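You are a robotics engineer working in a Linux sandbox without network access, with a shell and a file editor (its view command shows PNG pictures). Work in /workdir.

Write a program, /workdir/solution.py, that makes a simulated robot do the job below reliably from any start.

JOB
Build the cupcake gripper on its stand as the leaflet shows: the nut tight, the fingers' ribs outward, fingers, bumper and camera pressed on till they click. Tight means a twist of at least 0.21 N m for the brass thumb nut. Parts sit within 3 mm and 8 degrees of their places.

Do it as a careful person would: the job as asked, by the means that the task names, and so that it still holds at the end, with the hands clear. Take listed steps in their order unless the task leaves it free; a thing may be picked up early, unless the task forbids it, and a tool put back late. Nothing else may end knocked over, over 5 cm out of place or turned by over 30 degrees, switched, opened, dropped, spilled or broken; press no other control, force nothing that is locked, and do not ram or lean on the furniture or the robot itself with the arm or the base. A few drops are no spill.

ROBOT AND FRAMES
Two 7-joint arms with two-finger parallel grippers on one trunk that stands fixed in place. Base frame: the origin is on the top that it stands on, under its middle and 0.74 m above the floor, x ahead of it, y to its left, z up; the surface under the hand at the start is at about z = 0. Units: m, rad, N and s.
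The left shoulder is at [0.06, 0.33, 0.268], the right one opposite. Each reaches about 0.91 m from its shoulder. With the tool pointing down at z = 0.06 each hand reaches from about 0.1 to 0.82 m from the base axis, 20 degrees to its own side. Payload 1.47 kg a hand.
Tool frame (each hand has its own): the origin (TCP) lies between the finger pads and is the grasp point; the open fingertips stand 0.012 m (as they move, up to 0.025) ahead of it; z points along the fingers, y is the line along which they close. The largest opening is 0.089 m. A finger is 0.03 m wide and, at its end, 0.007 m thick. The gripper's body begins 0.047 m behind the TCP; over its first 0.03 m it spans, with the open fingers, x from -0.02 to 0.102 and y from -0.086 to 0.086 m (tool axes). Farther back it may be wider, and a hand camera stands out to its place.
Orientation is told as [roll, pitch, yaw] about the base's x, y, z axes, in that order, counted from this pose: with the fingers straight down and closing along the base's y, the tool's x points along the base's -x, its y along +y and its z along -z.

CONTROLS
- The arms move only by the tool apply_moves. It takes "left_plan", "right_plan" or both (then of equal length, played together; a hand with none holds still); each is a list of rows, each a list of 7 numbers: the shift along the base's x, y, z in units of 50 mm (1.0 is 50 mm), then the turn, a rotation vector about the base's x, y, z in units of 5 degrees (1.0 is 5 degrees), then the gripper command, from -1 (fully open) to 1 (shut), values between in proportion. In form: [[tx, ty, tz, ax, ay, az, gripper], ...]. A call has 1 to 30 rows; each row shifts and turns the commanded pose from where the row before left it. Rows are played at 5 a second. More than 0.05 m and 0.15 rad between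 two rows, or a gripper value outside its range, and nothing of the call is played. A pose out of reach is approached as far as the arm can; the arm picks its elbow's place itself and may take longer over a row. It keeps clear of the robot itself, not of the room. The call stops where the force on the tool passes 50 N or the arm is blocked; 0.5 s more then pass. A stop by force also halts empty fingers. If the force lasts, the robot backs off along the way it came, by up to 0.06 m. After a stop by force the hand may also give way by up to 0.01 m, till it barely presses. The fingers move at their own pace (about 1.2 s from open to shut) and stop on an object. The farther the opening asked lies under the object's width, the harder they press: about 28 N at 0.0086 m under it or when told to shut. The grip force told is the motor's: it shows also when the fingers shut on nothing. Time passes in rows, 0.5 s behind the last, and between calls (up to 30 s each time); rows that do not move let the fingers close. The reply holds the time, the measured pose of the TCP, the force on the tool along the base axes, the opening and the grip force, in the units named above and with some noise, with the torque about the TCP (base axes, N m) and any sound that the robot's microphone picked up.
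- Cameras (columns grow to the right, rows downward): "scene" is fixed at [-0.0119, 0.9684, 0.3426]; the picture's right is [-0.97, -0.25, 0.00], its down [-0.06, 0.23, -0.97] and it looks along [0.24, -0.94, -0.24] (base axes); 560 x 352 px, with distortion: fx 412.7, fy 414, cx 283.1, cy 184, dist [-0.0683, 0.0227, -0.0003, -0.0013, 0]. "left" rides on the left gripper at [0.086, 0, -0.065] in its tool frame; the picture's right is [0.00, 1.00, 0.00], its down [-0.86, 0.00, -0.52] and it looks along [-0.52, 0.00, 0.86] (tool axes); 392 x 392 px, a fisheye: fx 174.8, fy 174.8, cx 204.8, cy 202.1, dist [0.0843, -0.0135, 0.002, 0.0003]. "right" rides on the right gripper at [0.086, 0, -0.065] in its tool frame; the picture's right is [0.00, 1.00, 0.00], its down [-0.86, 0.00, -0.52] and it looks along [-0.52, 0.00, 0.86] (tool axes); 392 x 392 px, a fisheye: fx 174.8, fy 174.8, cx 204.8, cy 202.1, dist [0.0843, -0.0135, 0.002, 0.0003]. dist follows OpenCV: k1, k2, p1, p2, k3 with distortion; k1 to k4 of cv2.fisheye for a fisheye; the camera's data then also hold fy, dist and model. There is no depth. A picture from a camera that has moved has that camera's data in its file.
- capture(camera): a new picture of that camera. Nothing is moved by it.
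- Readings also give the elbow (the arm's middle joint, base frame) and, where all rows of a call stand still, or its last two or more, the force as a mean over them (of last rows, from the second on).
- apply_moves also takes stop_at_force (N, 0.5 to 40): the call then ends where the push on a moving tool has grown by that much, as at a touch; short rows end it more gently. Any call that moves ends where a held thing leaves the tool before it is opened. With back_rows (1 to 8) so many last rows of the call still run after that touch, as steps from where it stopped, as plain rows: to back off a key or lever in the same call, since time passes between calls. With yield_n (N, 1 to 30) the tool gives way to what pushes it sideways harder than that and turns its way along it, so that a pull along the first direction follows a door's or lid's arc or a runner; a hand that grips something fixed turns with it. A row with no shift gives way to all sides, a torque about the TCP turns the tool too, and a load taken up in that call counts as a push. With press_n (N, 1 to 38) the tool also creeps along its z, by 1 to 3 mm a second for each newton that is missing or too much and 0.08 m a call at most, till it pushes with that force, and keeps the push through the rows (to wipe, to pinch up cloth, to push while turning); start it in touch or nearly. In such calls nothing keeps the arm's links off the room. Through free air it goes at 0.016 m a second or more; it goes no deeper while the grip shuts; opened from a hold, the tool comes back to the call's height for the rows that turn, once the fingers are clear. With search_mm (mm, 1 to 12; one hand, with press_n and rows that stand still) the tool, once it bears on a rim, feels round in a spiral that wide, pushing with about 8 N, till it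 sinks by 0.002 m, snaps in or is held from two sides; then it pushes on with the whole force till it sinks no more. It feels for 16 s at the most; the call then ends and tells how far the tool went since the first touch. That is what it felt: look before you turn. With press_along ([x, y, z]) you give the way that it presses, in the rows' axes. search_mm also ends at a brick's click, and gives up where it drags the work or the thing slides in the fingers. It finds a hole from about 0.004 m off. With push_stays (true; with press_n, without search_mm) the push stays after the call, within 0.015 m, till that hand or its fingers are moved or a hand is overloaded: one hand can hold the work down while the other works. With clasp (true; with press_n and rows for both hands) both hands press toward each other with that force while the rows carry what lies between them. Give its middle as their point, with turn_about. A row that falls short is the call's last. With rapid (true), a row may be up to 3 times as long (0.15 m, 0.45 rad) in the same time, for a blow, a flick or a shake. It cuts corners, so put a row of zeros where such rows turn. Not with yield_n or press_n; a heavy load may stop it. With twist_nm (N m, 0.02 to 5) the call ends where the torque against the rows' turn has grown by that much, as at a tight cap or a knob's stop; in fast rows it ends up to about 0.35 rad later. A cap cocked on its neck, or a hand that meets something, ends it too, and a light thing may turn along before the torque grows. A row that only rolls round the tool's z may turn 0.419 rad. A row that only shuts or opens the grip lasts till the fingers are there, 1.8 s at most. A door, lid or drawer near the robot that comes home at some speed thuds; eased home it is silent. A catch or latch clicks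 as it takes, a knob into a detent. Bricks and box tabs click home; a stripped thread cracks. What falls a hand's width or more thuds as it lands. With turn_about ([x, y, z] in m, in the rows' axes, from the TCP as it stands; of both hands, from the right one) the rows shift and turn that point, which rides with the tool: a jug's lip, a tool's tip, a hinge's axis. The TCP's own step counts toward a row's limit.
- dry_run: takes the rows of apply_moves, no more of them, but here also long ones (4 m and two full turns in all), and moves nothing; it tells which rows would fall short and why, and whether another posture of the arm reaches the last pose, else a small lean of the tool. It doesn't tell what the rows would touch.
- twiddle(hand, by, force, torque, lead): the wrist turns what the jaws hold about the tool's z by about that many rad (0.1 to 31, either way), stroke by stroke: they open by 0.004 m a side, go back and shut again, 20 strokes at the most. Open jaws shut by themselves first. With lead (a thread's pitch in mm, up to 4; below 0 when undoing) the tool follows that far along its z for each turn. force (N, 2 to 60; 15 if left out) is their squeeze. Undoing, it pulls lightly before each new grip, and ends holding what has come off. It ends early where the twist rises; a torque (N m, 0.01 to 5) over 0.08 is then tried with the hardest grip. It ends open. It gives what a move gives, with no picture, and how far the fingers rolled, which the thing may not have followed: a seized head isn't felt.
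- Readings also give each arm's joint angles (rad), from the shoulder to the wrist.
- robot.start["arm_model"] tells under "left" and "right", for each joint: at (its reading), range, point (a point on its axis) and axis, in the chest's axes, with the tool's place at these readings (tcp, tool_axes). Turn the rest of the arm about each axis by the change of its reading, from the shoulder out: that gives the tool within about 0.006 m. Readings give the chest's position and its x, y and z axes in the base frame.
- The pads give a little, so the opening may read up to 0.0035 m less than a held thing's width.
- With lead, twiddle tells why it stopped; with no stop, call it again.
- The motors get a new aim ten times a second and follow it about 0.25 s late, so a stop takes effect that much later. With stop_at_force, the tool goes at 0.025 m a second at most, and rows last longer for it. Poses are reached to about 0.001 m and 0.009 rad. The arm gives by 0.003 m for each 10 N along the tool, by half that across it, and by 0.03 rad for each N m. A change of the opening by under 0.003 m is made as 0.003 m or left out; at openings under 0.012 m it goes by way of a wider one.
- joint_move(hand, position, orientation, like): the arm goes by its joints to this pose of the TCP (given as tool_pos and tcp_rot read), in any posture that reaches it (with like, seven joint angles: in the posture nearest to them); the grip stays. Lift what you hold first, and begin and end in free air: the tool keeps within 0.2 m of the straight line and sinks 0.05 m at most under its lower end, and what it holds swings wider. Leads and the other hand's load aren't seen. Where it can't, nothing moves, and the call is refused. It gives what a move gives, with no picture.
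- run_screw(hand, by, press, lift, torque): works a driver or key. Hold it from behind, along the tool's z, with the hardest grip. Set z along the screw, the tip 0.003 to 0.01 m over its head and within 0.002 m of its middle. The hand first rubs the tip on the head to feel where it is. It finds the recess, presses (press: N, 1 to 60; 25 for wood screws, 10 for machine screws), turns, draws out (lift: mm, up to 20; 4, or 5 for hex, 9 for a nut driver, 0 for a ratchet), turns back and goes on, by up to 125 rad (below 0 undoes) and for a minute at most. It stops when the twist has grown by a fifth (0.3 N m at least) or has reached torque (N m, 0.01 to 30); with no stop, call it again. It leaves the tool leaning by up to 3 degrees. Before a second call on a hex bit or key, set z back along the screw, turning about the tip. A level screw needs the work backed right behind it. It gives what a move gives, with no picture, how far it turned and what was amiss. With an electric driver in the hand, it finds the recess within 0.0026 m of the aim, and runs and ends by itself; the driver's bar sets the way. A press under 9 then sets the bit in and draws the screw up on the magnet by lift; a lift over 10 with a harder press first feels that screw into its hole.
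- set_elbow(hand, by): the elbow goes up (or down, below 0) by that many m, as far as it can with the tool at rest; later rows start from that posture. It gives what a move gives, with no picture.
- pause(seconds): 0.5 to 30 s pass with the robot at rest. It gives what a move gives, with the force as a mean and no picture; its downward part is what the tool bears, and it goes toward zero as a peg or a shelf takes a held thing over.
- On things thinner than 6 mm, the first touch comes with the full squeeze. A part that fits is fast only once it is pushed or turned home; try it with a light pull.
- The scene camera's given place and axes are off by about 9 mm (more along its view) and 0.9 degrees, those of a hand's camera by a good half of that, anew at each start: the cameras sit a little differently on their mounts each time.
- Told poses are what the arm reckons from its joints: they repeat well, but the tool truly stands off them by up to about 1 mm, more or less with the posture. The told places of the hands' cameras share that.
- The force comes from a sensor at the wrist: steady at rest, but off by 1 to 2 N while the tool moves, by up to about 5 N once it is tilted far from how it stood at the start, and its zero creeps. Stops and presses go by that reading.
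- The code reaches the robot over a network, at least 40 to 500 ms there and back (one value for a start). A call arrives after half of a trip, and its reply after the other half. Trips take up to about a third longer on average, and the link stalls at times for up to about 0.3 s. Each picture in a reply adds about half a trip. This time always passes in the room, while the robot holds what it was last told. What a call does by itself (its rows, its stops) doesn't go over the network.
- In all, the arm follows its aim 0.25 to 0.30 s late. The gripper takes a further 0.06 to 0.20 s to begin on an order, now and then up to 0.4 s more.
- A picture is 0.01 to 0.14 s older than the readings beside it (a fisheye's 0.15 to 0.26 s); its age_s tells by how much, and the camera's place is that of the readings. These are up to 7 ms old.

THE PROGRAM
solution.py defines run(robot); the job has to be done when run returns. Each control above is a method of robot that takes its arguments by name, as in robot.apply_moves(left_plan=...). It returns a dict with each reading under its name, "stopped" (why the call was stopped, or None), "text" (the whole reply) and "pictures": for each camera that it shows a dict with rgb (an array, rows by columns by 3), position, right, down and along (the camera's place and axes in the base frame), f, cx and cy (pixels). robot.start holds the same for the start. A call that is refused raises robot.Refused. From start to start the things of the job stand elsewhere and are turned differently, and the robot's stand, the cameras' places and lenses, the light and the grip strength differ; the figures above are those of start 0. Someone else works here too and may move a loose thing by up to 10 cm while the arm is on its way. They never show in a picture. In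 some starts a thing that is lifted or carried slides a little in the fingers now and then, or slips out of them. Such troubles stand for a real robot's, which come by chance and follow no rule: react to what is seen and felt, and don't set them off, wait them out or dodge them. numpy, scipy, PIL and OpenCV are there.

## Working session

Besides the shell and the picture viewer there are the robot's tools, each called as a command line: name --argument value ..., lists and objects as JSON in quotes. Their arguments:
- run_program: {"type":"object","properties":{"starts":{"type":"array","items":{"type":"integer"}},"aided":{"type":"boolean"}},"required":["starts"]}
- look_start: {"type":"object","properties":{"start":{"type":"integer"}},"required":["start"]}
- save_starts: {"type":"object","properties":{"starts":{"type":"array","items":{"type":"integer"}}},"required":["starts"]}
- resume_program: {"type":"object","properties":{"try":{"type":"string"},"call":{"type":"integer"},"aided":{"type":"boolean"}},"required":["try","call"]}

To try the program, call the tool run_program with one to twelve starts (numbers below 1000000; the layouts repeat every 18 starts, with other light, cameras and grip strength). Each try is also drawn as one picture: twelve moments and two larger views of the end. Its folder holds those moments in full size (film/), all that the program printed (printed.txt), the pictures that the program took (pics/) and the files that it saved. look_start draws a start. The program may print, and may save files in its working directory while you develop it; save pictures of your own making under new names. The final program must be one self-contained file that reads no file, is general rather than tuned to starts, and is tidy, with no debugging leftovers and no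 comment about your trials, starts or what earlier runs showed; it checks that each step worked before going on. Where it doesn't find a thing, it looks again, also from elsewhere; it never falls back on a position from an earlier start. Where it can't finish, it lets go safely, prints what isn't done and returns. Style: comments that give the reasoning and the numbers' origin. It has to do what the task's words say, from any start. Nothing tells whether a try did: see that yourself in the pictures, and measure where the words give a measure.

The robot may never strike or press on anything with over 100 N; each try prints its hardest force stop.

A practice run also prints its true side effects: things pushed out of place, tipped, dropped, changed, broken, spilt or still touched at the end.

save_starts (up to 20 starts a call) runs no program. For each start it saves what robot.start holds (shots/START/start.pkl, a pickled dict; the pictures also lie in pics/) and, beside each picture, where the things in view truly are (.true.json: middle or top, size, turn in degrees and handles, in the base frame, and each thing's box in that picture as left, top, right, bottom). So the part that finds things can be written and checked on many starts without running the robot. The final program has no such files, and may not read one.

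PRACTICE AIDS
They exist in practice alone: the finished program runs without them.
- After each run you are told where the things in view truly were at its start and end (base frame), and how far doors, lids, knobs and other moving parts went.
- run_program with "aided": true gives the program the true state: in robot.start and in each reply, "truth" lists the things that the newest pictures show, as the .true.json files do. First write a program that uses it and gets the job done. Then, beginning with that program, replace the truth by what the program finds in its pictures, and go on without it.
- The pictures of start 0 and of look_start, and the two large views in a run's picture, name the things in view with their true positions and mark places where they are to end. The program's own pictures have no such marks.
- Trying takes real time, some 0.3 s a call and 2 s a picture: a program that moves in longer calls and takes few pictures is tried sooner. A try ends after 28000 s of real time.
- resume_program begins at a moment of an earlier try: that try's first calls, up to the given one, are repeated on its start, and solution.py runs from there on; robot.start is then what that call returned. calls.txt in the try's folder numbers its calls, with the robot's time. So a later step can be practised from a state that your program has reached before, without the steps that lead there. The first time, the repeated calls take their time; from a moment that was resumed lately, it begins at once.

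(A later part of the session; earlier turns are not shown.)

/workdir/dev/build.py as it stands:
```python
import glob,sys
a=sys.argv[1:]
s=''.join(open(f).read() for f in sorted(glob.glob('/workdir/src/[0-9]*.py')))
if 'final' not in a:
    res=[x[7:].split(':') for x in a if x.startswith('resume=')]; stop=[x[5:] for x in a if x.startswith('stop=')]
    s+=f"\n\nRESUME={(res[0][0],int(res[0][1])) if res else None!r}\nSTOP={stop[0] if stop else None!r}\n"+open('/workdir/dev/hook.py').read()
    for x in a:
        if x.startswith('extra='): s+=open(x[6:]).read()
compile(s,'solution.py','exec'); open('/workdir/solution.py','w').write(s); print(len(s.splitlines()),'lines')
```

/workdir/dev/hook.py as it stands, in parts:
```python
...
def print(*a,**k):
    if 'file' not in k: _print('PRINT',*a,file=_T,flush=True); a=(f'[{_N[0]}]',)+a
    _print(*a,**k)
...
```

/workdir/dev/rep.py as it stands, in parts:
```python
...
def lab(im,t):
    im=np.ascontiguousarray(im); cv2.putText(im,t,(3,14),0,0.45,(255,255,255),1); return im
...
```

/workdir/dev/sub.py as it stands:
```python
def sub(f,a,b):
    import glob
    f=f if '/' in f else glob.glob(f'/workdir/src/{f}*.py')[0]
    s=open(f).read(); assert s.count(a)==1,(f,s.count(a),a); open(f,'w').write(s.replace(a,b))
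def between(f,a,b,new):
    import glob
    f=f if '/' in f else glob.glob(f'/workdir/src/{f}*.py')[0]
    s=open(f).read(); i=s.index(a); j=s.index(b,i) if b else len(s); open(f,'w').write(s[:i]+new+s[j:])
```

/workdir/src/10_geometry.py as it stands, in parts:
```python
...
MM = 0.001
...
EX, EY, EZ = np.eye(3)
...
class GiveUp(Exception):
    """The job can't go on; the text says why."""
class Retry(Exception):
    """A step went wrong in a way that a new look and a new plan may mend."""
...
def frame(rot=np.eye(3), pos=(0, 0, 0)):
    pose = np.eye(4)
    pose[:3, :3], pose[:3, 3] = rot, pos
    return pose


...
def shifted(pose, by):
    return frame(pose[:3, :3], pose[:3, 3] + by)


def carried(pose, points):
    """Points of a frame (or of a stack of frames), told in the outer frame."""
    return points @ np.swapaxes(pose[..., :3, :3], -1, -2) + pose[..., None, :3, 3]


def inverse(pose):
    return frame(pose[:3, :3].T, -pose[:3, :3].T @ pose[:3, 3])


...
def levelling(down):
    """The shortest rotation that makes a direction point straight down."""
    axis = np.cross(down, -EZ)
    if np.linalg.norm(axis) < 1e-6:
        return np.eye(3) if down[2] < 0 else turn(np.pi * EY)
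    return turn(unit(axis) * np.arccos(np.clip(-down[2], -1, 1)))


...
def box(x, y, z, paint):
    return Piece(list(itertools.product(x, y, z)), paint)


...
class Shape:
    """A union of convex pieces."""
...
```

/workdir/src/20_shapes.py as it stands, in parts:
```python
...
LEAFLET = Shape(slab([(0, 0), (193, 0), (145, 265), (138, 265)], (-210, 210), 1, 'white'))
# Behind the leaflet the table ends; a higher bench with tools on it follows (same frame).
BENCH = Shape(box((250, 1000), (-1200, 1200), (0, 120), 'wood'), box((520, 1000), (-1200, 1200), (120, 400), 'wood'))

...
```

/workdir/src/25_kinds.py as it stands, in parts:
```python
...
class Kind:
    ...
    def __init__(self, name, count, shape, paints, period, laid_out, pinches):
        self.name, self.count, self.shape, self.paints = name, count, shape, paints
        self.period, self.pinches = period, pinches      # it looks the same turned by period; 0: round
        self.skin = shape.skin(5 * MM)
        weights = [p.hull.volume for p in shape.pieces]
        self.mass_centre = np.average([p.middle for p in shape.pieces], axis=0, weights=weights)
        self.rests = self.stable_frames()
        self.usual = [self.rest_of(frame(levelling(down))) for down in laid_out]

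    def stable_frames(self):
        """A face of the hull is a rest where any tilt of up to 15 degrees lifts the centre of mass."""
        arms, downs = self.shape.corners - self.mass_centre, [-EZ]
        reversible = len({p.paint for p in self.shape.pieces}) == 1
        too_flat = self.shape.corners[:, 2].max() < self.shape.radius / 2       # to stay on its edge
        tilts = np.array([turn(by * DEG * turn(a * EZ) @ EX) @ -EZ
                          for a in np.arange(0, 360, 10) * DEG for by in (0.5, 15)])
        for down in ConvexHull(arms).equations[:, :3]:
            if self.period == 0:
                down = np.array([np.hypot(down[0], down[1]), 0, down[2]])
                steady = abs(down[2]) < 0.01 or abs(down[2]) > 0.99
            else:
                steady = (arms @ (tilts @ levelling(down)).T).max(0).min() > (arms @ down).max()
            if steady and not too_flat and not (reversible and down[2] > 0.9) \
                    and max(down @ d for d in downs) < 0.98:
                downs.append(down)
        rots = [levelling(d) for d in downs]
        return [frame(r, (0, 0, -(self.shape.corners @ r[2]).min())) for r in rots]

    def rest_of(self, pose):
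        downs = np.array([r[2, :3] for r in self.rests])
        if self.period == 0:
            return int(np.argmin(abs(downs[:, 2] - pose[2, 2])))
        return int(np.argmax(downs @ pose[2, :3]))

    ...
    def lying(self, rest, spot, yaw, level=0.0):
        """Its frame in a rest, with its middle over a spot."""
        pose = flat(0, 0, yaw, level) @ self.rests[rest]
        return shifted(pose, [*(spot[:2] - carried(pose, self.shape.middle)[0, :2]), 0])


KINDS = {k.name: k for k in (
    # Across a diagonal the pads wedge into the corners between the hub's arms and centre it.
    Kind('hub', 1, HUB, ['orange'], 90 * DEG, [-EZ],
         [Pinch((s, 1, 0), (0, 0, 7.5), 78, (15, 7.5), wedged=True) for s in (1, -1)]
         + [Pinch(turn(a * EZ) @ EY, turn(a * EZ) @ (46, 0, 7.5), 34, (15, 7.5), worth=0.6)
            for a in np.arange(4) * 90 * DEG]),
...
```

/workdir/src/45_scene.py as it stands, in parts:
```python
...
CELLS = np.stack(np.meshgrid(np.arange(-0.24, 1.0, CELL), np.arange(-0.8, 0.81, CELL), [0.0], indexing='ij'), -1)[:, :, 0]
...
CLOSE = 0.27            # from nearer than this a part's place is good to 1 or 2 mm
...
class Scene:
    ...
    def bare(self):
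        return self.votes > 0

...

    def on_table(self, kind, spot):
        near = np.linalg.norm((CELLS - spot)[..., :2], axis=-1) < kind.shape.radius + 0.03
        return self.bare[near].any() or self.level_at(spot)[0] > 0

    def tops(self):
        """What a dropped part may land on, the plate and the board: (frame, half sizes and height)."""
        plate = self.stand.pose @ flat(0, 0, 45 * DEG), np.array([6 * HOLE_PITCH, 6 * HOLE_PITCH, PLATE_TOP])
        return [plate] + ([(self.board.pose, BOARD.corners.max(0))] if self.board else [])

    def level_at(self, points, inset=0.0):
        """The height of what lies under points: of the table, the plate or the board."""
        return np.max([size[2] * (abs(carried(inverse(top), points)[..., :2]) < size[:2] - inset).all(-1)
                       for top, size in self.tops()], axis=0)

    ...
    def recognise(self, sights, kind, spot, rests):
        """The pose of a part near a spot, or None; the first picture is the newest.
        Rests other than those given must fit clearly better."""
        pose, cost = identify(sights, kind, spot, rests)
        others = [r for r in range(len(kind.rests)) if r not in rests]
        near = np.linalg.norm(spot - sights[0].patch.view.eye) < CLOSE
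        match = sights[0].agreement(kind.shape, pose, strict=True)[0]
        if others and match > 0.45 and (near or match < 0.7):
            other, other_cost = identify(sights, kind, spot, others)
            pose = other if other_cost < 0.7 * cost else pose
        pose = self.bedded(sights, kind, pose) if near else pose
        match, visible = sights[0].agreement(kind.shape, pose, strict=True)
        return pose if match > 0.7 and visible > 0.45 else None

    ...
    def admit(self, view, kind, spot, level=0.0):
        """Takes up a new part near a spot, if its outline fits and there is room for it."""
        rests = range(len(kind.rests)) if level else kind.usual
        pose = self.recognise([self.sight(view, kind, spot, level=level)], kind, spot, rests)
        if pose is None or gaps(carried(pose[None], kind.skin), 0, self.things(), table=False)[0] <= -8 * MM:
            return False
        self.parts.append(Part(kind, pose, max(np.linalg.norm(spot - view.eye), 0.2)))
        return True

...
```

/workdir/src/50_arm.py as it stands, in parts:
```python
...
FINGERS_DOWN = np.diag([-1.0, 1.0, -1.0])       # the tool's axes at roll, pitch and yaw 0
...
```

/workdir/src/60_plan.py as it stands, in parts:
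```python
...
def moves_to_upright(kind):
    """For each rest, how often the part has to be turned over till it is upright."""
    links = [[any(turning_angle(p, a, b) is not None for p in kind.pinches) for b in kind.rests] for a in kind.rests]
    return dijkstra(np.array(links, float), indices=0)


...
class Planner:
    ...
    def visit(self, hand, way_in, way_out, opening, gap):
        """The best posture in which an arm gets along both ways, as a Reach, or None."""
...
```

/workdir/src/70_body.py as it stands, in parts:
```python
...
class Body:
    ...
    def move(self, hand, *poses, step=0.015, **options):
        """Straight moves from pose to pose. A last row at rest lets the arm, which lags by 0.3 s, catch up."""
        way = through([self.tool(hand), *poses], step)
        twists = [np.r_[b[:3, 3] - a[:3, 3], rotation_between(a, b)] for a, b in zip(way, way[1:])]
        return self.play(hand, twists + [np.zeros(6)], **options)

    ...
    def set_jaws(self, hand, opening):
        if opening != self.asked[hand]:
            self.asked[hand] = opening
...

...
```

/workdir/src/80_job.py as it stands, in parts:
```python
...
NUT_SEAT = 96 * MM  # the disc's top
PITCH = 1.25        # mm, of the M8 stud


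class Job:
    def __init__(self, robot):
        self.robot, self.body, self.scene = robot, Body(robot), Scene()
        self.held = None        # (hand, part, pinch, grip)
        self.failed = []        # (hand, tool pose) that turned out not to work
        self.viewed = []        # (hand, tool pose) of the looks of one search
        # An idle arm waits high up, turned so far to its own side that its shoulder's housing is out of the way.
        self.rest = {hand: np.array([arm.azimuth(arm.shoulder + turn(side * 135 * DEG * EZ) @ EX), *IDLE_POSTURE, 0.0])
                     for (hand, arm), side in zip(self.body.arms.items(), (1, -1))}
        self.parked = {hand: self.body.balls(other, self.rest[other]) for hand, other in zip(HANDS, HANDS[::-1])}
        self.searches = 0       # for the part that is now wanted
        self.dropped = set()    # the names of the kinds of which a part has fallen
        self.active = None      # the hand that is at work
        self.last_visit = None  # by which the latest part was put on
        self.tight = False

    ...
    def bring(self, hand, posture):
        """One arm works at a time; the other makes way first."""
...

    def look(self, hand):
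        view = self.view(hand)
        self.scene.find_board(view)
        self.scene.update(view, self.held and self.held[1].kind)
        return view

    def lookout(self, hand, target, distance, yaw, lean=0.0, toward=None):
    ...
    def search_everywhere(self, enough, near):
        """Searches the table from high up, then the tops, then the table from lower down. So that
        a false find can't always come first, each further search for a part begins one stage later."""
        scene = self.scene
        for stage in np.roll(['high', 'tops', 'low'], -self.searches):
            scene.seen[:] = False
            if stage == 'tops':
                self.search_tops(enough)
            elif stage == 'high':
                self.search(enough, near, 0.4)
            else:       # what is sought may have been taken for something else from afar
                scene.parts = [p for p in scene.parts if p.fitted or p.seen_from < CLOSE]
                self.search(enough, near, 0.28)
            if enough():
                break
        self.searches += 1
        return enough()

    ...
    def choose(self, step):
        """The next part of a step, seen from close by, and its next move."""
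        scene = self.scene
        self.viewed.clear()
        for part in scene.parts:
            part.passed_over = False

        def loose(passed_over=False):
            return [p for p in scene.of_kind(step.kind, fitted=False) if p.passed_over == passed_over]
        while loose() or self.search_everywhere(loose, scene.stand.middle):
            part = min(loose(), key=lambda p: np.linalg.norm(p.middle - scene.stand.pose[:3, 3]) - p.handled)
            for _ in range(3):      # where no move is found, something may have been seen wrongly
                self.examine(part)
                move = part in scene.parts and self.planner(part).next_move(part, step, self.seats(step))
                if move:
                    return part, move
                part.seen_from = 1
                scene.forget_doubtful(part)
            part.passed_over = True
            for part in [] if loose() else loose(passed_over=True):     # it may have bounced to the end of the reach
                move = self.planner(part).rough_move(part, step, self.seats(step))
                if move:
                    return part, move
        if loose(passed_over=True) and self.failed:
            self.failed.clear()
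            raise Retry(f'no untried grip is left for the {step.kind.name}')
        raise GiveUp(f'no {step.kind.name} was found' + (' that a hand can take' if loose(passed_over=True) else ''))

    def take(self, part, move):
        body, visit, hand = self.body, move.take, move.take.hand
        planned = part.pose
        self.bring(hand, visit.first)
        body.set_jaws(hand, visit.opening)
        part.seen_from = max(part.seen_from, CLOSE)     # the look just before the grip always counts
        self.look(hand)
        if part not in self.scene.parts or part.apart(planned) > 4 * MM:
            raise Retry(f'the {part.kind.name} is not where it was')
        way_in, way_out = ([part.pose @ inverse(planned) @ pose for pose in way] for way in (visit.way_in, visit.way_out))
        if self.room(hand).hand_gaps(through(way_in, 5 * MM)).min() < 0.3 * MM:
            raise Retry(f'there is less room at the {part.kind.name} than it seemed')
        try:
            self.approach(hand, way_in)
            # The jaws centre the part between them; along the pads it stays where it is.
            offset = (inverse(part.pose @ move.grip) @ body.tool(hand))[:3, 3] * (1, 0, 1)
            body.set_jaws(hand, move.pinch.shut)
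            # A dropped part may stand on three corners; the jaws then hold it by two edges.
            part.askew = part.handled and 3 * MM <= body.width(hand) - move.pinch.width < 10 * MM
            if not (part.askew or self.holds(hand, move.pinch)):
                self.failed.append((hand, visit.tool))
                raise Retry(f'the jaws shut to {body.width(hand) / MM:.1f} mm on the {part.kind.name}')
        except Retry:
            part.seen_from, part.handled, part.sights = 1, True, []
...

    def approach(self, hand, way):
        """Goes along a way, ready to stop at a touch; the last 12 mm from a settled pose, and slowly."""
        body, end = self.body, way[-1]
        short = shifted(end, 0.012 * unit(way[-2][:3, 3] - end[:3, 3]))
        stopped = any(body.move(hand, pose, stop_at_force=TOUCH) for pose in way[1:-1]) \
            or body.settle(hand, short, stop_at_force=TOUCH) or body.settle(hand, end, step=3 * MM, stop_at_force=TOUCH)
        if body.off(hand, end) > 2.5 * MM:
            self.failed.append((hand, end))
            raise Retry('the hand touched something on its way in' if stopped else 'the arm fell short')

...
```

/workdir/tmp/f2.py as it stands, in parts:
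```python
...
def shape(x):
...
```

```bash
cd /workdir; export OMP_NUM_THREADS=1; cat > tmp/q2.py <<'E'
exec(open('/workdir/dev/rep.py').read())
import os
def floor(votes,least=12):
    labels,_=ndimage.label(votes<0)
    return (labels>0)&(np.bincount(labels.ravel())>=least)[labels]
runs=[r for r in sorted(glob.glob('/workdir/runs/04[3-7]_*')) if os.path.exists(r+'/dev.pkl') and os.path.getsize(r+'/dev.pkl')<300e6]
maps=[]
for r in runs:
    D=pickle.load(open(r+'/dev.pkl','rb')); bad={}; ph={}; far=-1; 
    for i,e in enumerate(D['log'][:-1]):
        st=D['log'][i+1]['state']
        if 'votes' not in st or st['leaflet'] is None: continue
        F=floor(st['votes']); alltruth=[t for k in D['log'][max(0,i-30):i+30] for t in (k['truth'] or [])]
        for n,d in st['parts']:
            if d['fitted']: continue
            k=KINDS[n]; m=carried(d['pose'],k.shape.middle)[0]
            real=any(n in t['name'] and np.linalg.norm((np.array(t['centre'])-m)[:2])<0.04 for t in alltruth)
            dist=np.linalg.norm((CELLS[F]-m)[:,:2],axis=-1).min() if F.any() else 9
            key=(n,*np.round(m[:2],2).tolist())
            if real:
                far=max(far,(inverse(st['leaflet'])@np.r_[m,1])[0])
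                if dist<0.05: bad.setdefault(key,[]).append((e['n'],round(dist,3)))
            else: ph.setdefault(key,[]).append(round(dist,3))
    print(os.path.basename(r),'far %.3f'%far,'REAL',{k:(len(v),v[0],v[-1]) for k,v in bad.items()},'PH',{k:(len(v),float(min(v))) for k,v in ph.items()} if any(e['truth'] for e in D['log']) else '-',flush=True)
    st=D['log'][-1]['state']
    if 'votes' in st:
        m=np.zeros(CELLS.shape[:2]+(3,),'u1'); m[st['votes']>0]=(150,100,60); m[st['votes']<0]=(200,0,0); m[floor(st['votes'])]=(200,200,0)
        L=carried(inverse(st['leaflet']),CELLS.reshape(-1,3)).reshape(CELLS.shape); m[(abs(L[...,0]-0.225)<0.01)]|=np.array([0,0,255],'u1')
        maps.append(lab(cv2.resize(m[::-1,::-1],None,fx=3,fy=3,interpolation=cv2.INTER_NEAREST),os.path.basename(r)))
while len(maps)%5: maps.append(maps[0]*0)
cv2.imwrite('/workdir/tmp/a.png',np.vstack([np.hstack(maps[i:i+5]) for i in range(0,len(maps),5)])[...,::-1])
E
python3 tmp/q2.py 2>&1 | sed 's/np.float64//g' | cut -c1-600
```

```text
043_start100 far 0.074 REAL {} PH {('nut', 0.9, -0.43): (37, 0.023), ('camera', 0.83, -0.44): (4, 0.452), ('nut', 0.95, -0.44): (22, 0.006), ('finger', 0.7, 0.09): (1, 0.306), ('finger', 0.74, 0.11): (1, 0.269), ('camera', 0.76, 0.43): (1, 0.009), ('finger', 0.67, -0.01): (1, 0.394)}
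043_start101 far 0.089 REAL {} PH {('nut', -0.13, -0.27): (1, 0.014), ('camera', -0.07, -0.17): (1, 0.063), ('nut', 0.34, 0.5): (4, 0.002), ('camera', 0.05, 0.04): (36, 0.303), ('nut', 0.22, 0.61): (3, 0.008), ('nut', 0.23, 0.6): (28, 0.01), ('nut', 0.2, 0.64): (28, 0.018), ('nut', 0.26, 0.58): (25, 0.005), ('mount', -0.22, 0.14): (5, 0.24), ('mount', 0.31, -0.19): (1, 0.34), ('camera', 0.27, 0.57): (10, 0.012)}
043_start102 far -0.045 REAL {} PH {('nut', 0.09, 0.48): (1, 0.009), ('nut', 0.96, 0.11): (1, 0.008), ('nut', 0.13, 0.57): (1, 0.008), ('nut', 0.11, 0.55): (2, 0.012), ('nut', 0.31, -0.52): (18, 0.006), ('nut', 0.29, 0.71): (1, 0.012), ('nut', 0.19, 0.63): (1, 0.01)}
043_start104 far -0.034 REAL {} PH {('mount', 0.04, -0.26): (10, 0.681), ('mount', 0.1, -0.64): (10, 0.628), ('mount', 0.19, 0.04): (1, 0.653), ('mount', 0.08, -0.07): (3, 0.692), ('mount', 0.21, 0.12): (2, 0.686), ('mount', 0.18, 0.05): (2, 0.669), ('mount', 0.09, -0.23): (1, 0.636), ('mount', 0.38, -0.22): (2, 0.365), ('mount', 0.32, -0.35): (10, 0.399), ('mount', 0.44, -0.16): (7, 0.337), ('mount', 0.16, -0.34): (3, 0.563), ('mount', 0.11, -0.41): (1, 0.612), ('mount', 0.18, -0.39): (1, 0.543), ('mount', 0.33, -0.32): (2, 0.395), ('mount', 0.41, -0.33): (2, 0.306), ('mount', 0.23, -0.4): (1
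043_start105 far 0.032 REAL {} PH {('nut', 0.45, 0.38): (19, 0.485), ('nut', 0.14, -0.52): (6, 0.041), ('nut', 0.11, -0.48): (3, 0.009), ('nut', 0.45, 0.39): (77, 0.014), ('nut', 0.42, 0.42): (77, 0.003), ('nut', 0.38, 0.45): (6, 0.009), ('nut', 0.48, 0.35): (17, 0.007), ('nut', 0.51, 0.34): (2, 0.008), ('nut', 0.49, 0.36): (2, 0.01), ('nut', 0.36, 0.47): (65, 0.007), ('nut', 0.52, 0.33): (42, 0.01), ('nut', 0.48, 0.36): (29, 0.004), ('nut', 0.33, 0.5): (65, 0.025), ('nut', 0.39, 0.45): (65, 0.011), ('nut', 0.55, 0.3): (42, 0.012), ('nut', 0.1, -0.47): (15, 0.007), ('nut', 0.43, 0.4): (36, 0.0
043_start79 far -0.002 REAL {('hub', 0.73, -0.09): (2, (51, (0.012)), (61, (0.012)))} PH {('mount', 0.76, 0.47): (35, 0.006), ('nut', 0.79, 0.47): (35, 0.008), ('nut', 0.73, 0.47): (35, 0.009), ('mount', 0.8, 0.49): (1, 0.024), ('nut', 0.82, 0.5): (1, 0.049), ('mount', 0.84, 0.48): (1, 0.056), ('mount', 0.71, 0.48): (4, 0.009), ('finger', 0.77, 0.1): (6, 0.295), ('camera', 0.9, -0.44): (42, 0.223), ('finger', 0.83, 0.09): (1, 0.308), ('camera', 0.06, -0.44): (19, 0.042), ('finger', 0.76, -0.01): (1, 0.412)}
043_start87 far 0.031 REAL {} PH {('nut', 0.12, -0.5): (3, 0.025), ('nut', 0.13, -0.53): (3, 0.04), ('nut', 0.09, -0.5): (7, 0.014), ('nut', 0.11, -0.53): (8, 0.044), ('nut', -0.09, -0.31): (1, 0.011), ('nut', 0.19, -0.59): (2, 0.011), ('nut', 0.2, -0.59): (2, 0.01), ('mount', 0.44, -0.02): (1, 0.288), ('mount', 0.47, -0.25): (2, 0.383), ('nut', 0.17, -0.56): (1, 0.013), ('nut', 0.19, -0.56): (1, 0.006), ('nut', 0.1, -0.47): (1, 0.007), ('nut', 0.5, 0.34): (5, 0.006), ('nut', -0.12, -0.32): (1, 0.005), ('mount', 0.62, -0.19): (1, 0.26), ('mount', 0.23, -0.18): (1, 0.281)}
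043_start94 far 0.013 REAL {} PH {('finger', 0.16, 0.07): (1, 0.263), ('finger', 0.19, 0.15): (1, 0.285), ('finger', 0.15, 0.09): (2, 0.251), ('finger', 0.17, 0.15): (1, 0.268), ('finger', 0.2, 0.08): (1, 0.296)}
043_start97 far 0.001 REAL {('hub', 0.73, -0.08): (3, (57, (0.011)), (77, (0.012)))} PH {('mount', 0.71, 0.47): (16, 0.073), ('nut', 0.91, 0.41): (1, 0.011), ('nut', 0.87, 0.44): (1, 0.08), ('nut', 0.81, 0.06): (1, 0.364), ('nut', 0.83, 0.03): (1, 0.391), ('camera', 0.91, -0.44): (23, 0.007), ('nut', 0.2, -0.44): (1, 0.004), ('nut', 0.23, -0.44): (1, 0.006), ('nut', 0.25, -0.44): (2, 0.009), ('nut', 0.29, -0.44): (1, 0.007), ('nut', 0.32, -0.44): (1, 0.006), ('nut', 0.33, -0.44): (1, 0.008), ('nut', 0.35, -0.44): (1, 0.007), ('camera', 0.2, -0.12): (5, 0.32), ('nut', 0.84, 0.03): (1, 0.373), (
043_start99 far -0.058 REAL {} PH {('nut', -0.1, -0.3): (1, 0.003), ('camera', 0.05, 0.21): (1, 0.421)}
045_start87 far 0.031 REAL {('mount', 0.29, -0.57): (10, (112, (0.039)), (182, (0.039))), ('mount', 0.29, -0.58): (62, (186, (0.034)), (623, (0.034))), ('mount', 0.28, -0.58): (3, (191, (0.031)), (207, (0.031)))} PH {('nut', 0.13, -0.52): (4, 0.02), ('nut', 0.12, -0.5): (1, 0.002), ('nut', 0.14, -0.53): (2, 0.01), ('nut', 0.38, 0.46): (7, 0.003), ('nut', 0.35, 0.48): (45, 0.009), ('nut', 0.41, 0.43): (45, 0.013), ('nut', 0.21, -0.57): (2, 0.01), ('nut', 0.09, -0.47): (12, 0.013)}
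045_start88 far 0.184 REAL {('mount', 0.67, 0.07): (9, (136, (0.048)), (201, (0.048))), ('mount', 0.68, 0.07): (1, (210, (0.043)), (210, (0.043)))} PH {}
046_start89 far 0.135 REAL {} PH {('nut', 0.69, 0.41): (25, 0.314), ('nut', 0.69, 0.4): (28, 0.01), ('nut', 0.69, 0.35): (32, 0.01), ('nut', 0.69, -0.33): (29, 0.01), ('nut', 0.69, 0.59): (25, 0.01), ('nut', 0.69, 0.62): (10, 0.023), ('nut', 0.69, 0.64): (10, 0.038), ('nut', 0.69, -0.3): (24, 0.007), ('nut', 0.69, -0.34): (84, 0.006), ('nut', 0.69, 0.58): (37, 0.007), ('nut', 0.68, 0.35): (14, 0.011), ('nut', 0.69, 0.33): (61, 0.009), ('nut', 0.69, 0.37): (4, 0.01), ('nut', 0.69, 0.39): (29, 0.011), ('nut', 0.69, 0.36): (29, 0.009), ('nut', 0.69, -0.37): (28, 0.019), ('nut', 0.69, 0.61): (16, 
046_start90 far 0.059 REAL {} PH {('nut', -0.16, 0.18): (7, 0.044), ('mount', 0.69, -0.38): (30, 0.041), ('camera', 0.75, -0.4): (43, 0.02), ('mount', 0.03, -0.25): (1, 0.131)}
046_start91 far 0.137 REAL {} PH {('nut', 0.74, 0.28): (31, 0.004), ('camera', 0.74, -0.45): (30, 0.007), ('mount', 0.32, -0.33): (1, 0.385), ('nut', 0.74, 0.33): (5, 0.008), ('camera', 0.01, -0.2): (1, 0.125), ('nut', 0.74, 0.26): (21, 0.005), ('camera', -0.12, 0.36): (3, 0.045), ('nut', -0.11, -0.07): (1, 0.01), ('nut', 0.74, 0.36): (11, 0.002), ('nut', 0.74, 0.29): (9, 0.01), ('nut', 0.74, 0.41): (8, 0.021)}
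046_start92 far 0.042 REAL {} PH {}
046_start93 far 0.032 REAL {} PH {('nut', 0.74, -0.12): (12, 0.004), ('nut', 0.74, -0.1): (84, 0.005), ('nut', 0.74, -0.4): (3, 0.002), ('nut', 0.74, -0.37): (3, 0.007), ('nut', 0.74, -0.42): (3, 0.019), ('nut', 0.74, -0.34): (74, 0.006), ('nut', 0.74, -0.39): (29, 0.011), ('nut', 0.74, -0.07): (86, 0.008), ('mount', 0.03, -0.4): (1, 0.164), ('camera', -0.13, 0.22): (2, 0.008), ('nut', 0.74, -0.04): (12, 0.003), ('mount', 0.7, -0.29): (1, 0.022), ('nut', 0.74, 0.0): (12, 0.002), ('nut', 0.74, -0.14): (1, 0.006), ('camera', 0.74, -0.42): (1, 0.018), ('camera', 0.75, -0.35): (1, 0.012), ('nut', 
046_start94 far 0.018 REAL {} PH {('mount', 0.29, 0.03): (1, 0.375)}
046_start95 far -0.053 REAL {} PH {('nut', 0.75, -0.04): (39, 0.011), ('nut', 0.75, -0.06): (39, 0.01), ('nut', 0.74, 0.38): (36, 0.005), ('nut', 0.74, 0.27): (4, 0.008), ('nut', 0.74, 0.42): (32, 0.005), ('nut', 0.75, 0.28): (32, 0.008), ('nut', 0.74, 0.46): (32, 0.021), ('nut', 0.75, 0.05): (29, 0.01)}
046_start96 far 0.131 REAL {} PH {('mount', 0.17, -0.33): (63, 0.327), ('nut', 0.7, 0.32): (42, 0.006), ('nut', 0.69, 0.26): (6, 0.007), ('nut', 0.69, 0.33): (26, 0.011), ('nut', 0.69, 0.42): (24, 0.021), ('mount', -0.09, 0.1): (17, 0.073), ('nut', 0.69, 0.3): (27, 0.009), ('nut', 0.69, 0.35): (53, 0.012), ('nut', 0.69, 0.25): (53, 0.012), ('nut', 0.69, 0.39): (52, 0.01), ('nut', 0.69, 0.43): (21, 0.028), ('nut', 0.69, 0.29): (15, 0.01), ('nut', 0.69, 0.22): (15, 0.01)}
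047_start100 far 0.074 REAL {} PH {('nut', 0.91, -0.43): (38, 0.017), ('nut', 0.95, -0.44): (19, 0.01)}
047_start102 far -0.045 REAL {} PH {('nut', 0.11, 0.48): (8, 0.006), ('mount', 0.36, 0.48): (1, 0.173), ('mount', 0.23, 0.24): (1, 0.231), ('nut', 0.29, 0.71): (1, 0.014), ('nut', 0.18, 0.63): (1, 0.007), ('nut', 0.17, 0.58): (1, 0.008), ('mount', 0.04, -0.44): (1, 0.27), ('camera', 0.27, -0.57): (1, 0.057), ('nut', 0.8, -0.02): (7, 0.003), ('nut', 0.84, 0.01): (60, 0.007), ('nut', 0.97, 0.14): (53, 0.012), ('nut', 0.31, -0.52): (50, 0.007), ('nut', 0.87, 0.04): (6, 0.008), ('nut', 0.81, -0.02): (6, 0.007), ('nut', 0.89, 0.06): (40, 0.009), ('nut', 0.94, 0.11): (32, 0.009), ('nut', 0.87, 0.03)
047_start103 far 0.056 REAL {} PH {('mount', 0.25, -0.01): (6, 9.0), ('nut', 0.74, 0.23): (1, 0.007), ('nut', 0.74, 0.21): (1, 0.008), ('nut', 0.74, 0.2): (7, 0.004), ('camera', 0.74, -0.53): (1, 0.031)}
047_start104 far 0.003 REAL {} PH {('mount', 0.1, -0.64): (24, 0.628), ('mount', 0.19, 0.04): (1, 0.654), ('mount', 0.08, -0.07): (3, 0.693), ('mount', 0.22, 0.13): (5, 0.686), ('mount', 0.18, 0.05): (2, 0.669), ('mount', 0.1, -0.22): (1, 0.629), ('mount', 0.04, -0.26): (7, 0.686), ('mount', 0.23, -0.31): (1, 0.495), ('mount', 0.18, -0.38): (1, 0.545), ('mount', -0.03, -0.11): (6, 0.781), ('mount', 0.24, -0.05): (2, 0.562), ('mount', 0.37, -0.23): (1, 0.37), ('nut', 0.74, -0.61): (8, 0.011), ('nut', 0.75, -0.57): (16, 0.012), ('nut', 0.75, -0.54): (1, 0.01), ('nut', 0.74, -0.46): (1, 0.005), (
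047_start97 far -0.000 REAL {('hub', 0.73, -0.08): (4, (52, (0.011)), (74, (0.013))), ('hub', 0.74, -0.13): (1, (80, (0.006)), (80, (0.006)))} PH {('nut', 0.53, 0.54): (29, 0.022), ('nut', 0.55, 0.51): (19, 0.012), ('nut', 0.58, 0.49): (14, 0.014), ('nut', 0.6, 0.49): (1, 0.009), ('nut', 0.51, 0.51): (2, 0.01), ('nut', 0.7, 0.52): (3, 0.004), ('nut', 0.53, 0.49): (1, 0.012), ('nut', 0.56, 0.56): (2, 0.004), ('nut', 0.54, 0.55): (1, 0.011), ('nut', 0.56, 0.58): (1, 0.003), ('nut', 0.6, 0.6): (1, 0.038)}
047_start98 far -0.043 REAL {} PH {('camera', 0.18, 0.07): (3, 0.301), ('camera', 0.74, -0.12): (9, 0.004)}
```

View /workdir/tmp/a.png

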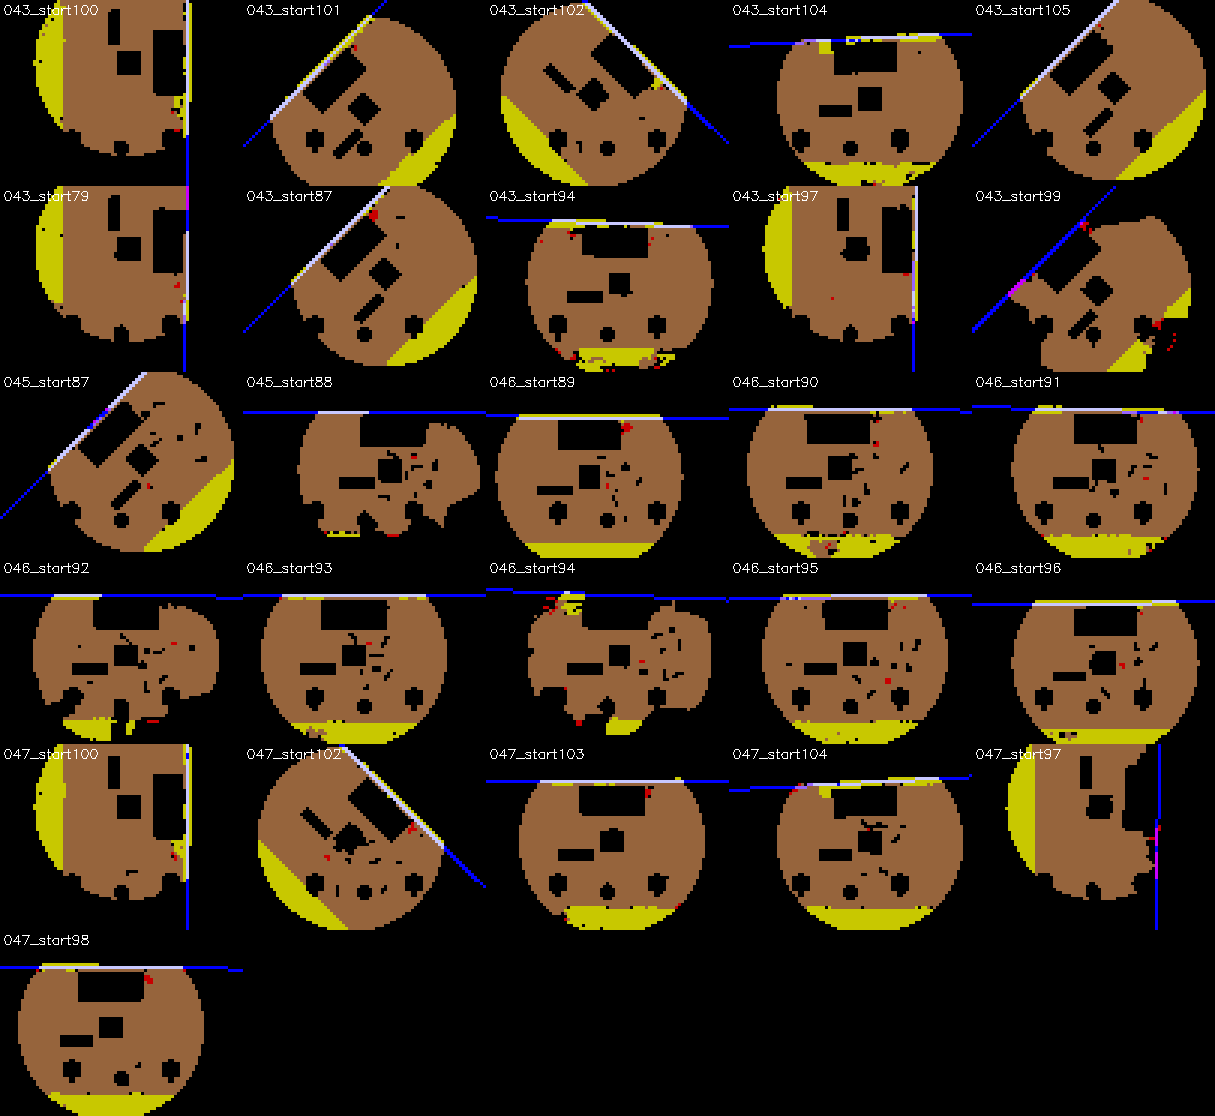

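```bash
cd /workdir; export OMP_NUM_THREADS=1; cat > tmp/e1.py <<'E'
exec(open('/workdir/dev/sub.py').read())
sub('20',"BENCH = Shape(box((250, 1000),","BENCH = Shape(box((205, 1000),")
sub('20',"# Behind the leaflet the table ends; a higher bench with tools on it follows (same frame).",
        "# Just behind the leaflet the table ends; a gap and a higher bench with tools on it follow (same frame).")
between('45',"    def on_table(self, kind, spot):","    def tops(self):",'''    def on_table(self, kind, spot):
        """At the table's edge a bit of yellow floor can pass for the nut. Patches of under
        40 cells aren't floor, but the wooden board or the hub before they were known."""
        near = np.linalg.norm((CELLS - spot)[..., :2], axis=-1) < kind.shape.radius + 0.03
        patches, _ = ndimage.label(self.votes < 0)
        floor = (patches > 0) & (np.bincount(patches.ravel())[patches] >= 40)
        return (self.bare[near].any() or self.level_at(spot)[0] > 0) and not (kind.name == 'nut' and floor[near].any())

''')
# bounds
sub('80',"scene.parts = [p for p in scene.parts if p.fitted or p.seen_from < CLOSE]",
         "scene.parts = [p for p in scene.parts if p.fitted or p.passed_over or p.seen_from < CLOSE]")
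sub('80',"        while loose() or self.search_everywhere(loose, scene.stand.middle):",
         "        while loose() or (self.searches < MOST_SEARCHES and self.search_everywhere(loose, scene.stand.middle)):")
sub('80',"PITCH = 1.25        # mm, of the M8 stud\n","""PITCH = 1.25        # mm, of the M8 stud
MOST_SEARCHES = 6   # for one part: then each of a search's three stages has come first twice
MOST_LOOKS = 400    # the job takes about 80, a search of the whole table up to 60
""")
sub('80',"        self.searches = 0       # for the part that is now wanted\n",
         "        self.looks = 0\n        self.searches = 0       # for the part that is now wanted\n")
sub('80',"""    def look(self, hand):
        view = self.view(hand)
""","""    def look(self, hand):
        self.looks += 1
        if self.looks > MOST_LOOKS:
            raise GiveUp('looking and trying again leads nowhere')
        view = self.view(hand)
""")
sub('80',"""        planned = part.pose
        self.bring(hand, visit.first)
        body.set_jaws(hand, visit.opening)
        part.seen_from = max(part.seen_from, CLOSE)     # the look just before the grip always counts
        self.look(hand)
""","""        planned, seen_from, part.seen_from = part.pose, part.seen_from, 1       # a stop on the way calls for a new look
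        self.bring(hand, visit.first)
        body.set_jaws(hand, visit.opening)
        part.seen_from = max(seen_from, CLOSE)      # the look just before the grip always counts
        self.look(hand)
""")
# the nut upside down
sub('25',"        reversible = len({p.paint for p in self.shape.pieces}) == 1\n","        reversible = self.name in ('hub', 'disc')\n")
sub('25',"""        self.usual = [self.rest_of(frame(levelling(down))) for down in laid_out]
""","""        self.usual = [self.rest_of(frame(levelling(down))) for down in laid_out]
        # Upside down the nut has much the same outline, so that rest is only ever told by feel.
        self.told_by_eye = [r for r, rest in enumerate(self.rests) if name != 'nut' or rest[2, 2] > -0.9]
""")
sub('45',"others = [r for r in range(len(kind.rests)) if r not in rests]","others = [r for r in kind.told_by_eye if r not in rests]")
sub('45',"rests = range(len(kind.rests)) if level else kind.usual","rests = kind.told_by_eye if level else kind.usual")
sub('80',"""        try:
            self.approach(hand, way_in)
""","""        try:
            if part.kind.name == 'nut' and 'nut' in self.dropped and move.final:
                self.gauge(part, visit, way_in)
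            self.approach(hand, way_in)
""")
sub('80',"""    def approach(self, hand, way):
""",'''    def gauge(self, nut, visit, way):
        """Upside down the nut doesn't take the thread. So the jaws first try a fallen one 8.5 mm
        higher than usual, at its top 3 mm: its head is 29 mm wide, its neck 18."""
        self.approach(visit.hand, [shifted(pose, 8.5 * MM * EZ) for pose in way])
        self.body.set_jaws(visit.hand, 0)
        width = self.body.width(visit.hand)
        self.body.set_jaws(visit.hand, visit.opening)
        if 12 * MM < width < 23 * MM:
            nut.pose = nut.kind.lying(nut.kind.rest_of(FINGERS_DOWN), nut.middle, 0)
            raise Retry('the nut lies upside down')
        self.body.move(visit.hand, way[0])

    def approach(self, hand, way):
''')
E
python3 tmp/e1.py && python3 - <<'E'
exec(open('/workdir/dev/rep.py').read())
for k in KINDS.values(): print(k.name,[r[2,:3].round(2).tolist() for r in k.rests],k.usual,k.told_by_eye,moves_to_upright(k),k.rest_of(FINGERS_DOWN))
E
SRC=/workdir/bak/src_047 python3 - <<'E'
exec(open('/workdir/dev/rep.py').read())
for k in KINDS.values(): print(k.name,len(k.rests),k.usual,moves_to_upright(k))
E
sed -n 1,214p src/60_plan.py | grep -n "def \|class "; grep -n "FINGERS_DOWN =" src/*; sed -n '/def takes/,/def is_open/p' src/60_plan.py
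```

```text
hub [[0.0, 0.0, 1.0]] [0] [0] [0.] 0
mount [[0.0, 0.0, 1.0], [-0.0, -1.0, 0.0], [-0.65, 0.0, -0.76], [-0.0, 1.0, 0.0], [0.65, 0.0, -0.76], [-0.0, 0.0, -1.0], [0.56, 0.0, 0.83], [-0.8, 0.0, 0.6]] [0] [0, 1, 2, 3, 4, 5, 6, 7] [0. 1. 2. 1. 2. 2. 1. 1.] 5
disc [[0.0, 0.0, 1.0]] [0] [0] [0.] 0
nut [[0.0, 0.0, 1.0], [-1.0, 0.0, 0.0], [-0.0, 0.0, -1.0]] [0] [0, 1] [0. 1. 2.] 2
bumper [[0.0, 0.0, 1.0], [-1.0, 0.0, 0.0], [-0.0, 0.0, -1.0]] [0] [0, 1, 2] [0. 1. 2.] 2
finger [[0.0, 0.0, 1.0], [1.0, -0.0, 0.07], [-0.0, 1.0, -0.03], [0.0, -1.0, -0.03], [-0.97, 0.0, -0.24]] [3, 2] [0, 1, 2, 3, 4] [0. 1. 1. 1. 1.] 4
camera [[0.0, 0.0, 1.0], [-1.0, 0.0, 0.0], [-0.0, 0.0, -1.0]] [1] [0, 1, 2] [0. 1. 2.] 2
hub 1 [0] [0.]
mount 8 [0] [0. 1. 2. 1. 2. 2. 1. 1.]
disc 1 [0] [0.]
nut 2 [0] [0. 1.]
bumper 3 [0] [0. 1. 2.]
finger 5 [3, 2] [0. 1. 1. 1. 1.]
camera 3 [1] [0. 1. 2.]
7:class Step:
12:    def __init__(self, kind, pinches, tips, rim, depth, seat, press, clicks=False, lean=0):
35:def grip_frame(pinch, approach, side, along=0.0, depth=0.0):
43:def fitting_grips(step):
51:def turning_angle(pinch, rest, new_rest):
60:def moves_to_upright(kind):
66:def rough_pinches(part):
79:def moving_grips(part, pinches, new_rest):
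111:def has_failed(failed, hand, tool):
116:class Reach:
120:    def __init__(self, hand, way_in, way_out, opening, first, last, cost):
126:    def tool(self):
130:class Move:
133:    def __init__(self, pinch, grip, take, leave, goal, final):
137:class Planner:
140:    def __init__(self, arms, parked, things, stand, spots, failed):
145:    def room(self, hand, opening, extra=(), load=None):
148:    def visit(self, hand, way_in, way_out, opening, gap):
169:    def takes(self, part, pinch, frames, worths, hands=HANDS):
204:    def leaves(self, hand, kind, pinch, grip, goal, rise):
src/50_arm.py:7:FINGERS_DOWN = np.diag([-1.0, 1.0, -1.0])       # the tool's axes at roll, pitch and yaw 0
    def takes(self, part, pinch, frames, worths, hands=HANDS):
        """For the best of these grips that has room: (grip, visit) for each hand that reaches it."""
        tools, best = part.pose @ frames, None
        shut = self.room(HANDS[0], pinch.reads).hand_gaps(tools)
        tools, frames, worths, shut = (v[shut > LEAST_GAP] for v in (tools, frames, worths, shut))
        for spare in (20, 12, 7) if len(tools) else ():
            opening = min(OPEN, pinch.width + spare * MM)
            empty = self.room(HANDS[0], opening, [part])
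            gap = np.minimum(shut, empty.hand_gaps(tools))
            # The table is known better than anything else, so other things get more room.
            beside = gaps(carried(tools, empty.points), empty.radii, self.things, 6 * MM, table=False)
            scores = np.where(gap > LEAST_GAP, worths + 60 * gap.clip(max=4 * MM) + 25 * beside + spare / 200, -np.inf)
            if scores.max() > (best[0] if best else -np.inf):
                best = scores.max(), scores.argmax(), opening, empty, beside[scores.argmax()]
        if best is None:
            return []
        _, index, opening, empty, gap = best
        tool, grip = tools[index], frames[index]
        back = -tool[:3, 2]
        outward = unit((part.middle - self.stand.pose[:3, 3]) * (1, 1, 0))
        ways_in = [[shifted(tool, HOVER * back), tool], [shifted(tool, HOVER * EZ), tool],
                   [shifted(tool, HOVER * EZ + 0.04 * outward), shifted(tool, 0.04 * outward), tool]]
        way_in = next((w for w in ways_in if empty.hand_gaps(through(w, 5 * MM)).min() > LEAST_GAP), None)
        # A part may touch its neighbour as it lies, or lie partly under the bracket.
        loaded = self.room(HANDS[0], pinch.reads, load=carried(inverse(grip), part.kind.skin))
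        least = min(loaded.hand_gaps(tool[None])[0], 0) - 0.7 * MM
        aside = 3 * MM * EZ + 0.03 * outward
        ways_out = [[tool, shifted(tool, HOVER * EZ)], [tool, shifted(tool, aside), shifted(tool, aside + HOVER * EZ)],
                    [tool, shifted(tool, HOVER * unit(back + EZ))], [tool, shifted(tool, 3 * MM * EZ), shifted(tool, HOVER * back)]]
        way_out = next((w for w in ways_out if loaded.hand_gaps(through(w, 4 * MM)).min() > least), None)
        if way_in is None or way_out is None:
            return []
        visits = [self.visit(hand, way_in, way_out, opening, gap) for hand in hands]
        return sorted(((grip, v) for v in visits if v), key=lambda pair: pair[1].cost)

    def leaves(self, hand, kind, pinch, grip, goal, rise):
        """The visit that brings a part down to a goal from `rise` above and backs off, or None."""
        tool = goal @ grip
        way_in = [shifted(tool, rise * EZ), tool]
        way_out = [tool, shifted(tool, -max(rise, HOVER) * tool[:3, 2])]
        gap = self.room(hand, pinch.reads).hand_gaps(through(way_in)).min()
        for spare in (16, 10, 6) if gap > LEAST_GAP else ():
            opening = min(OPEN, pinch.width + spare * MM)
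            free = self.room(hand, opening, [Thing(kind.shape, goal)]).hand_gaps(through(way_out)).min()
            if free > LEAST_GAP:
                return self.visit(hand, way_in, way_out, opening, min(gap, free))
        return None

    def is_open(self, visit, part, pinch, grip, taking):
```

```bash
cd /workdir; python3 - <<'E'
exec(open('/workdir/dev/sub.py').read())
sub('80',"""            raise Retry('the nut lies upside down')
        self.body.move(visit.hand, way[0])
""","""            raise Retry('the nut lies upside down')
""")
E
sed -n 7,34p src/60_plan.py; cmp solution.py bak/solution_037.py && echo is037
```

```text
class Step:
    """One step of the leaflet. `pinches` are the kind's pinches for it, `tips` the heights on
    the part where the fingertips may end. Above the table: `rim` is where the part's underside
    meets what it goes onto, `depth` where the hand takes it, `seat` where it ends."""

    def __init__(self, kind, pinches, tips, rim, depth, seat, press, clicks=False, lean=0):
        self.kind, self.pinches = KINDS[kind], KINDS[kind].pinches[pinches]
        self.tips, self.rim, self.depth, self.seat = (np.array(v) * MM for v in (tips, rim, depth, seat))
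        self.press, self.clicks, self.lean = press, clicks, lean * DEG


# The disc is let go on the stud, since the mounts are in the jaws' way below that. The nut
# slides down to where the thread takes. Clicks take 20 to 25 N; a loose fit only needs feeling for.
# For the camera the hand leans outward, which keeps it 10 mm off the fingers.
STEPS = [Step('hub', slice(2), (2, 4), 122, 66, 66, 8),
         Step('mount', slice(1), (16, 17.5, 19), 81, 68, 68, 10),
         Step('disc', slice(12), (3, 4.5), 122, 96.5, 87, 8),
         Step('nut', slice(12), (4, 6), 122, 103, 103, 8),
         Step('bumper', slice(12), (3, 6), 122, 114, 114, 20, clicks=True),
         Step('finger', slice(1), (30,), 106, 97, 97, 25, clicks=True),
         Step('camera', slice(12), (16, 20), 50, 40, 40, 25, clicks=True, lean=16)]

LEAST_GAP = 1.4 * MM        # for the pads: parts and stand are known to about 1 mm
HOVER = 0.06                # the way back from a grip; from there the camera sees the part whole
DANGLE = 0.075              # a part is brought in this high: a finger that swings down in the jaws hangs by 0.06
MOST_LEAN = 66 * DEG        # of the tool from straight down


is037
```

run_program --starts '[122]'

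```text
start 122: the program ran to its end; ended at 1124 s after 546 calls; force stops 0; side effects: none; picture: runs/048_start122/film.png
truly, at the start (base frame, m): orange cross hub middle [0.392, 0.194, 0.008], turned 143.0 degrees; white finger mount middle [0.094, 0.015, 0.019], turned 59.0 degrees; white finger mount middle [0.173, 0.156, 0.019], turned -53.0 degrees; white finger mount middle [0.156, -0.024, 0.019], turned 95.0 degrees; white finger mount middle [0.233, -0.088, 0.019], turned 134.0 degrees; red clamp disc middle [0.259, -0.255, 0.005], turned -26.0 degrees; brass thumb nut middle [0.379, -0.537, 0.008], turned 56.0 degrees; green palm bumper middle [0.442, -0.355, 0.009], turned -137.0 degrees; black camera middle [0.122, -0.098, 0.012], turned 88.0 degrees; blue finger middle [0.45, -0.201, 0.011], turned 0.0 degrees; blue finger middle [0.143, -0.223, 0.011], turned -27.0 degrees; blue finger middle [0.449, -0.106, 0.011], turned 156.0 degrees; blue finger middle [0.357, -0.302, 0.011], turned -124.0 degrees; cupcake gripper leaflet middle [0.605, -0.101, 0.133], turned -87.0 degrees; parts board middle [0.25, 0.105, 0.008], turned -90.0 degrees
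truly, at the end (base frame, m): orange cross hub middle [0.34, -0.13, 0.074], turned 89.0 degrees; white finger mount middle [0.382, -0.131, 0.087], turned -1.0 degrees; white finger mount middle [0.339, -0.172, 0.087], turned -91.0 degrees; white finger mount middle [0.299, -0.129, 0.087], turned 178.0 degrees; white finger mount middle [0.341, -0.089, 0.087], turned 90.0 degrees; red clamp disc middle [0.34, -0.13, 0.091], turned -22.0 degrees; brass thumb nut middle [0.34, -0.13, 0.104], turned 89.0 degrees; green palm bumper middle [0.34, -0.13, 0.123], turned -90.0 degrees; black camera middle [0.284, -0.186, 0.062], turned -15.0 degrees; blue finger middle [0.338, -0.173, 0.136], turned -91.0 degrees; blue finger middle [0.298, -0.129, 0.136], turned 179.0 degrees; blue finger middle [0.383, -0.131, 0.136], turned -1.0 degrees; blue finger middle [0.341, -0.088, 0.136], turned 89.0 degrees
Trying again: the mount is not where it was.
The gripper is built.
```

```bash
cd /workdir; python3 dev/build.py resume=047_start104:453 stop=finger
```

```text
2513 lines
```

resume_program --try "047_start104" --call 453 --aided true

```text
start 104: the program ran to its end; ended at 1579 s after 300 calls; force stops 0; side effects: none; picture: runs/049_start104/film.png
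truly, at the start (base frame, m): orange cross hub middle [0.392, 0.194, 0.008], turned 143.0 degrees; white finger mount middle [0.094, 0.015, 0.019], turned 59.0 degrees; white finger mount middle [0.173, 0.156, 0.019], turned -53.0 degrees; white finger mount middle [0.156, -0.024, 0.019], turned 95.0 degrees; white finger mount middle [0.233, -0.088, 0.019], turned 134.0 degrees; red clamp disc middle [0.259, -0.255, 0.005], turned -26.0 degrees; brass thumb nut middle [0.379, -0.537, 0.008], turned 56.0 degrees; green palm bumper middle [0.442, -0.355, 0.009], turned -137.0 degrees; black camera middle [0.122, -0.098, 0.012], turned 88.0 degrees; blue finger middle [0.45, -0.201, 0.011], turned 0.0 degrees; blue finger middle [0.143, -0.223, 0.011], turned -27.0 degrees; blue finger middle [0.449, -0.106, 0.011], turned 156.0 degrees; blue finger middle [0.357, -0.302, 0.011], turned -124.0 degrees; cupcake gripper leaflet middle [0.605, -0.101, 0.133], turned -87.0 degrees; parts board middle [0.25, 0.105, 0.008], turned -90.0 degrees
truly, at the end (base frame, m): orange cross hub middle [0.34, -0.13, 0.074], turned 89.0 degrees; white finger mount middle [0.34, -0.089, 0.087], turned 90.0 degrees; brass thumb nut middle [0.379, -0.587, 0.008], turned -23.0 degrees; green palm bumper middle [0.442, -0.355, 0.009], turned -137.0 degrees; black camera middle [0.122, -0.098, 0.012], turned 88.0 degrees; blue finger middle [0.45, -0.201, 0.011], turned 0.0 degrees; blue finger middle [0.143, -0.223, 0.011], turned -27.0 degrees; blue finger middle [0.449, -0.106, 0.011], turned 156.0 degrees; blue finger middle [0.357, -0.302, 0.011], turned -124.0 degrees
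[751] Not finished, since no nut was found. Left to do: fit 1 x nut, fit 1 x bumper, fit 4 x finger, fit 1 x camera, tighten the nut.
[753] calls 753 pics 69 cpu 278
```

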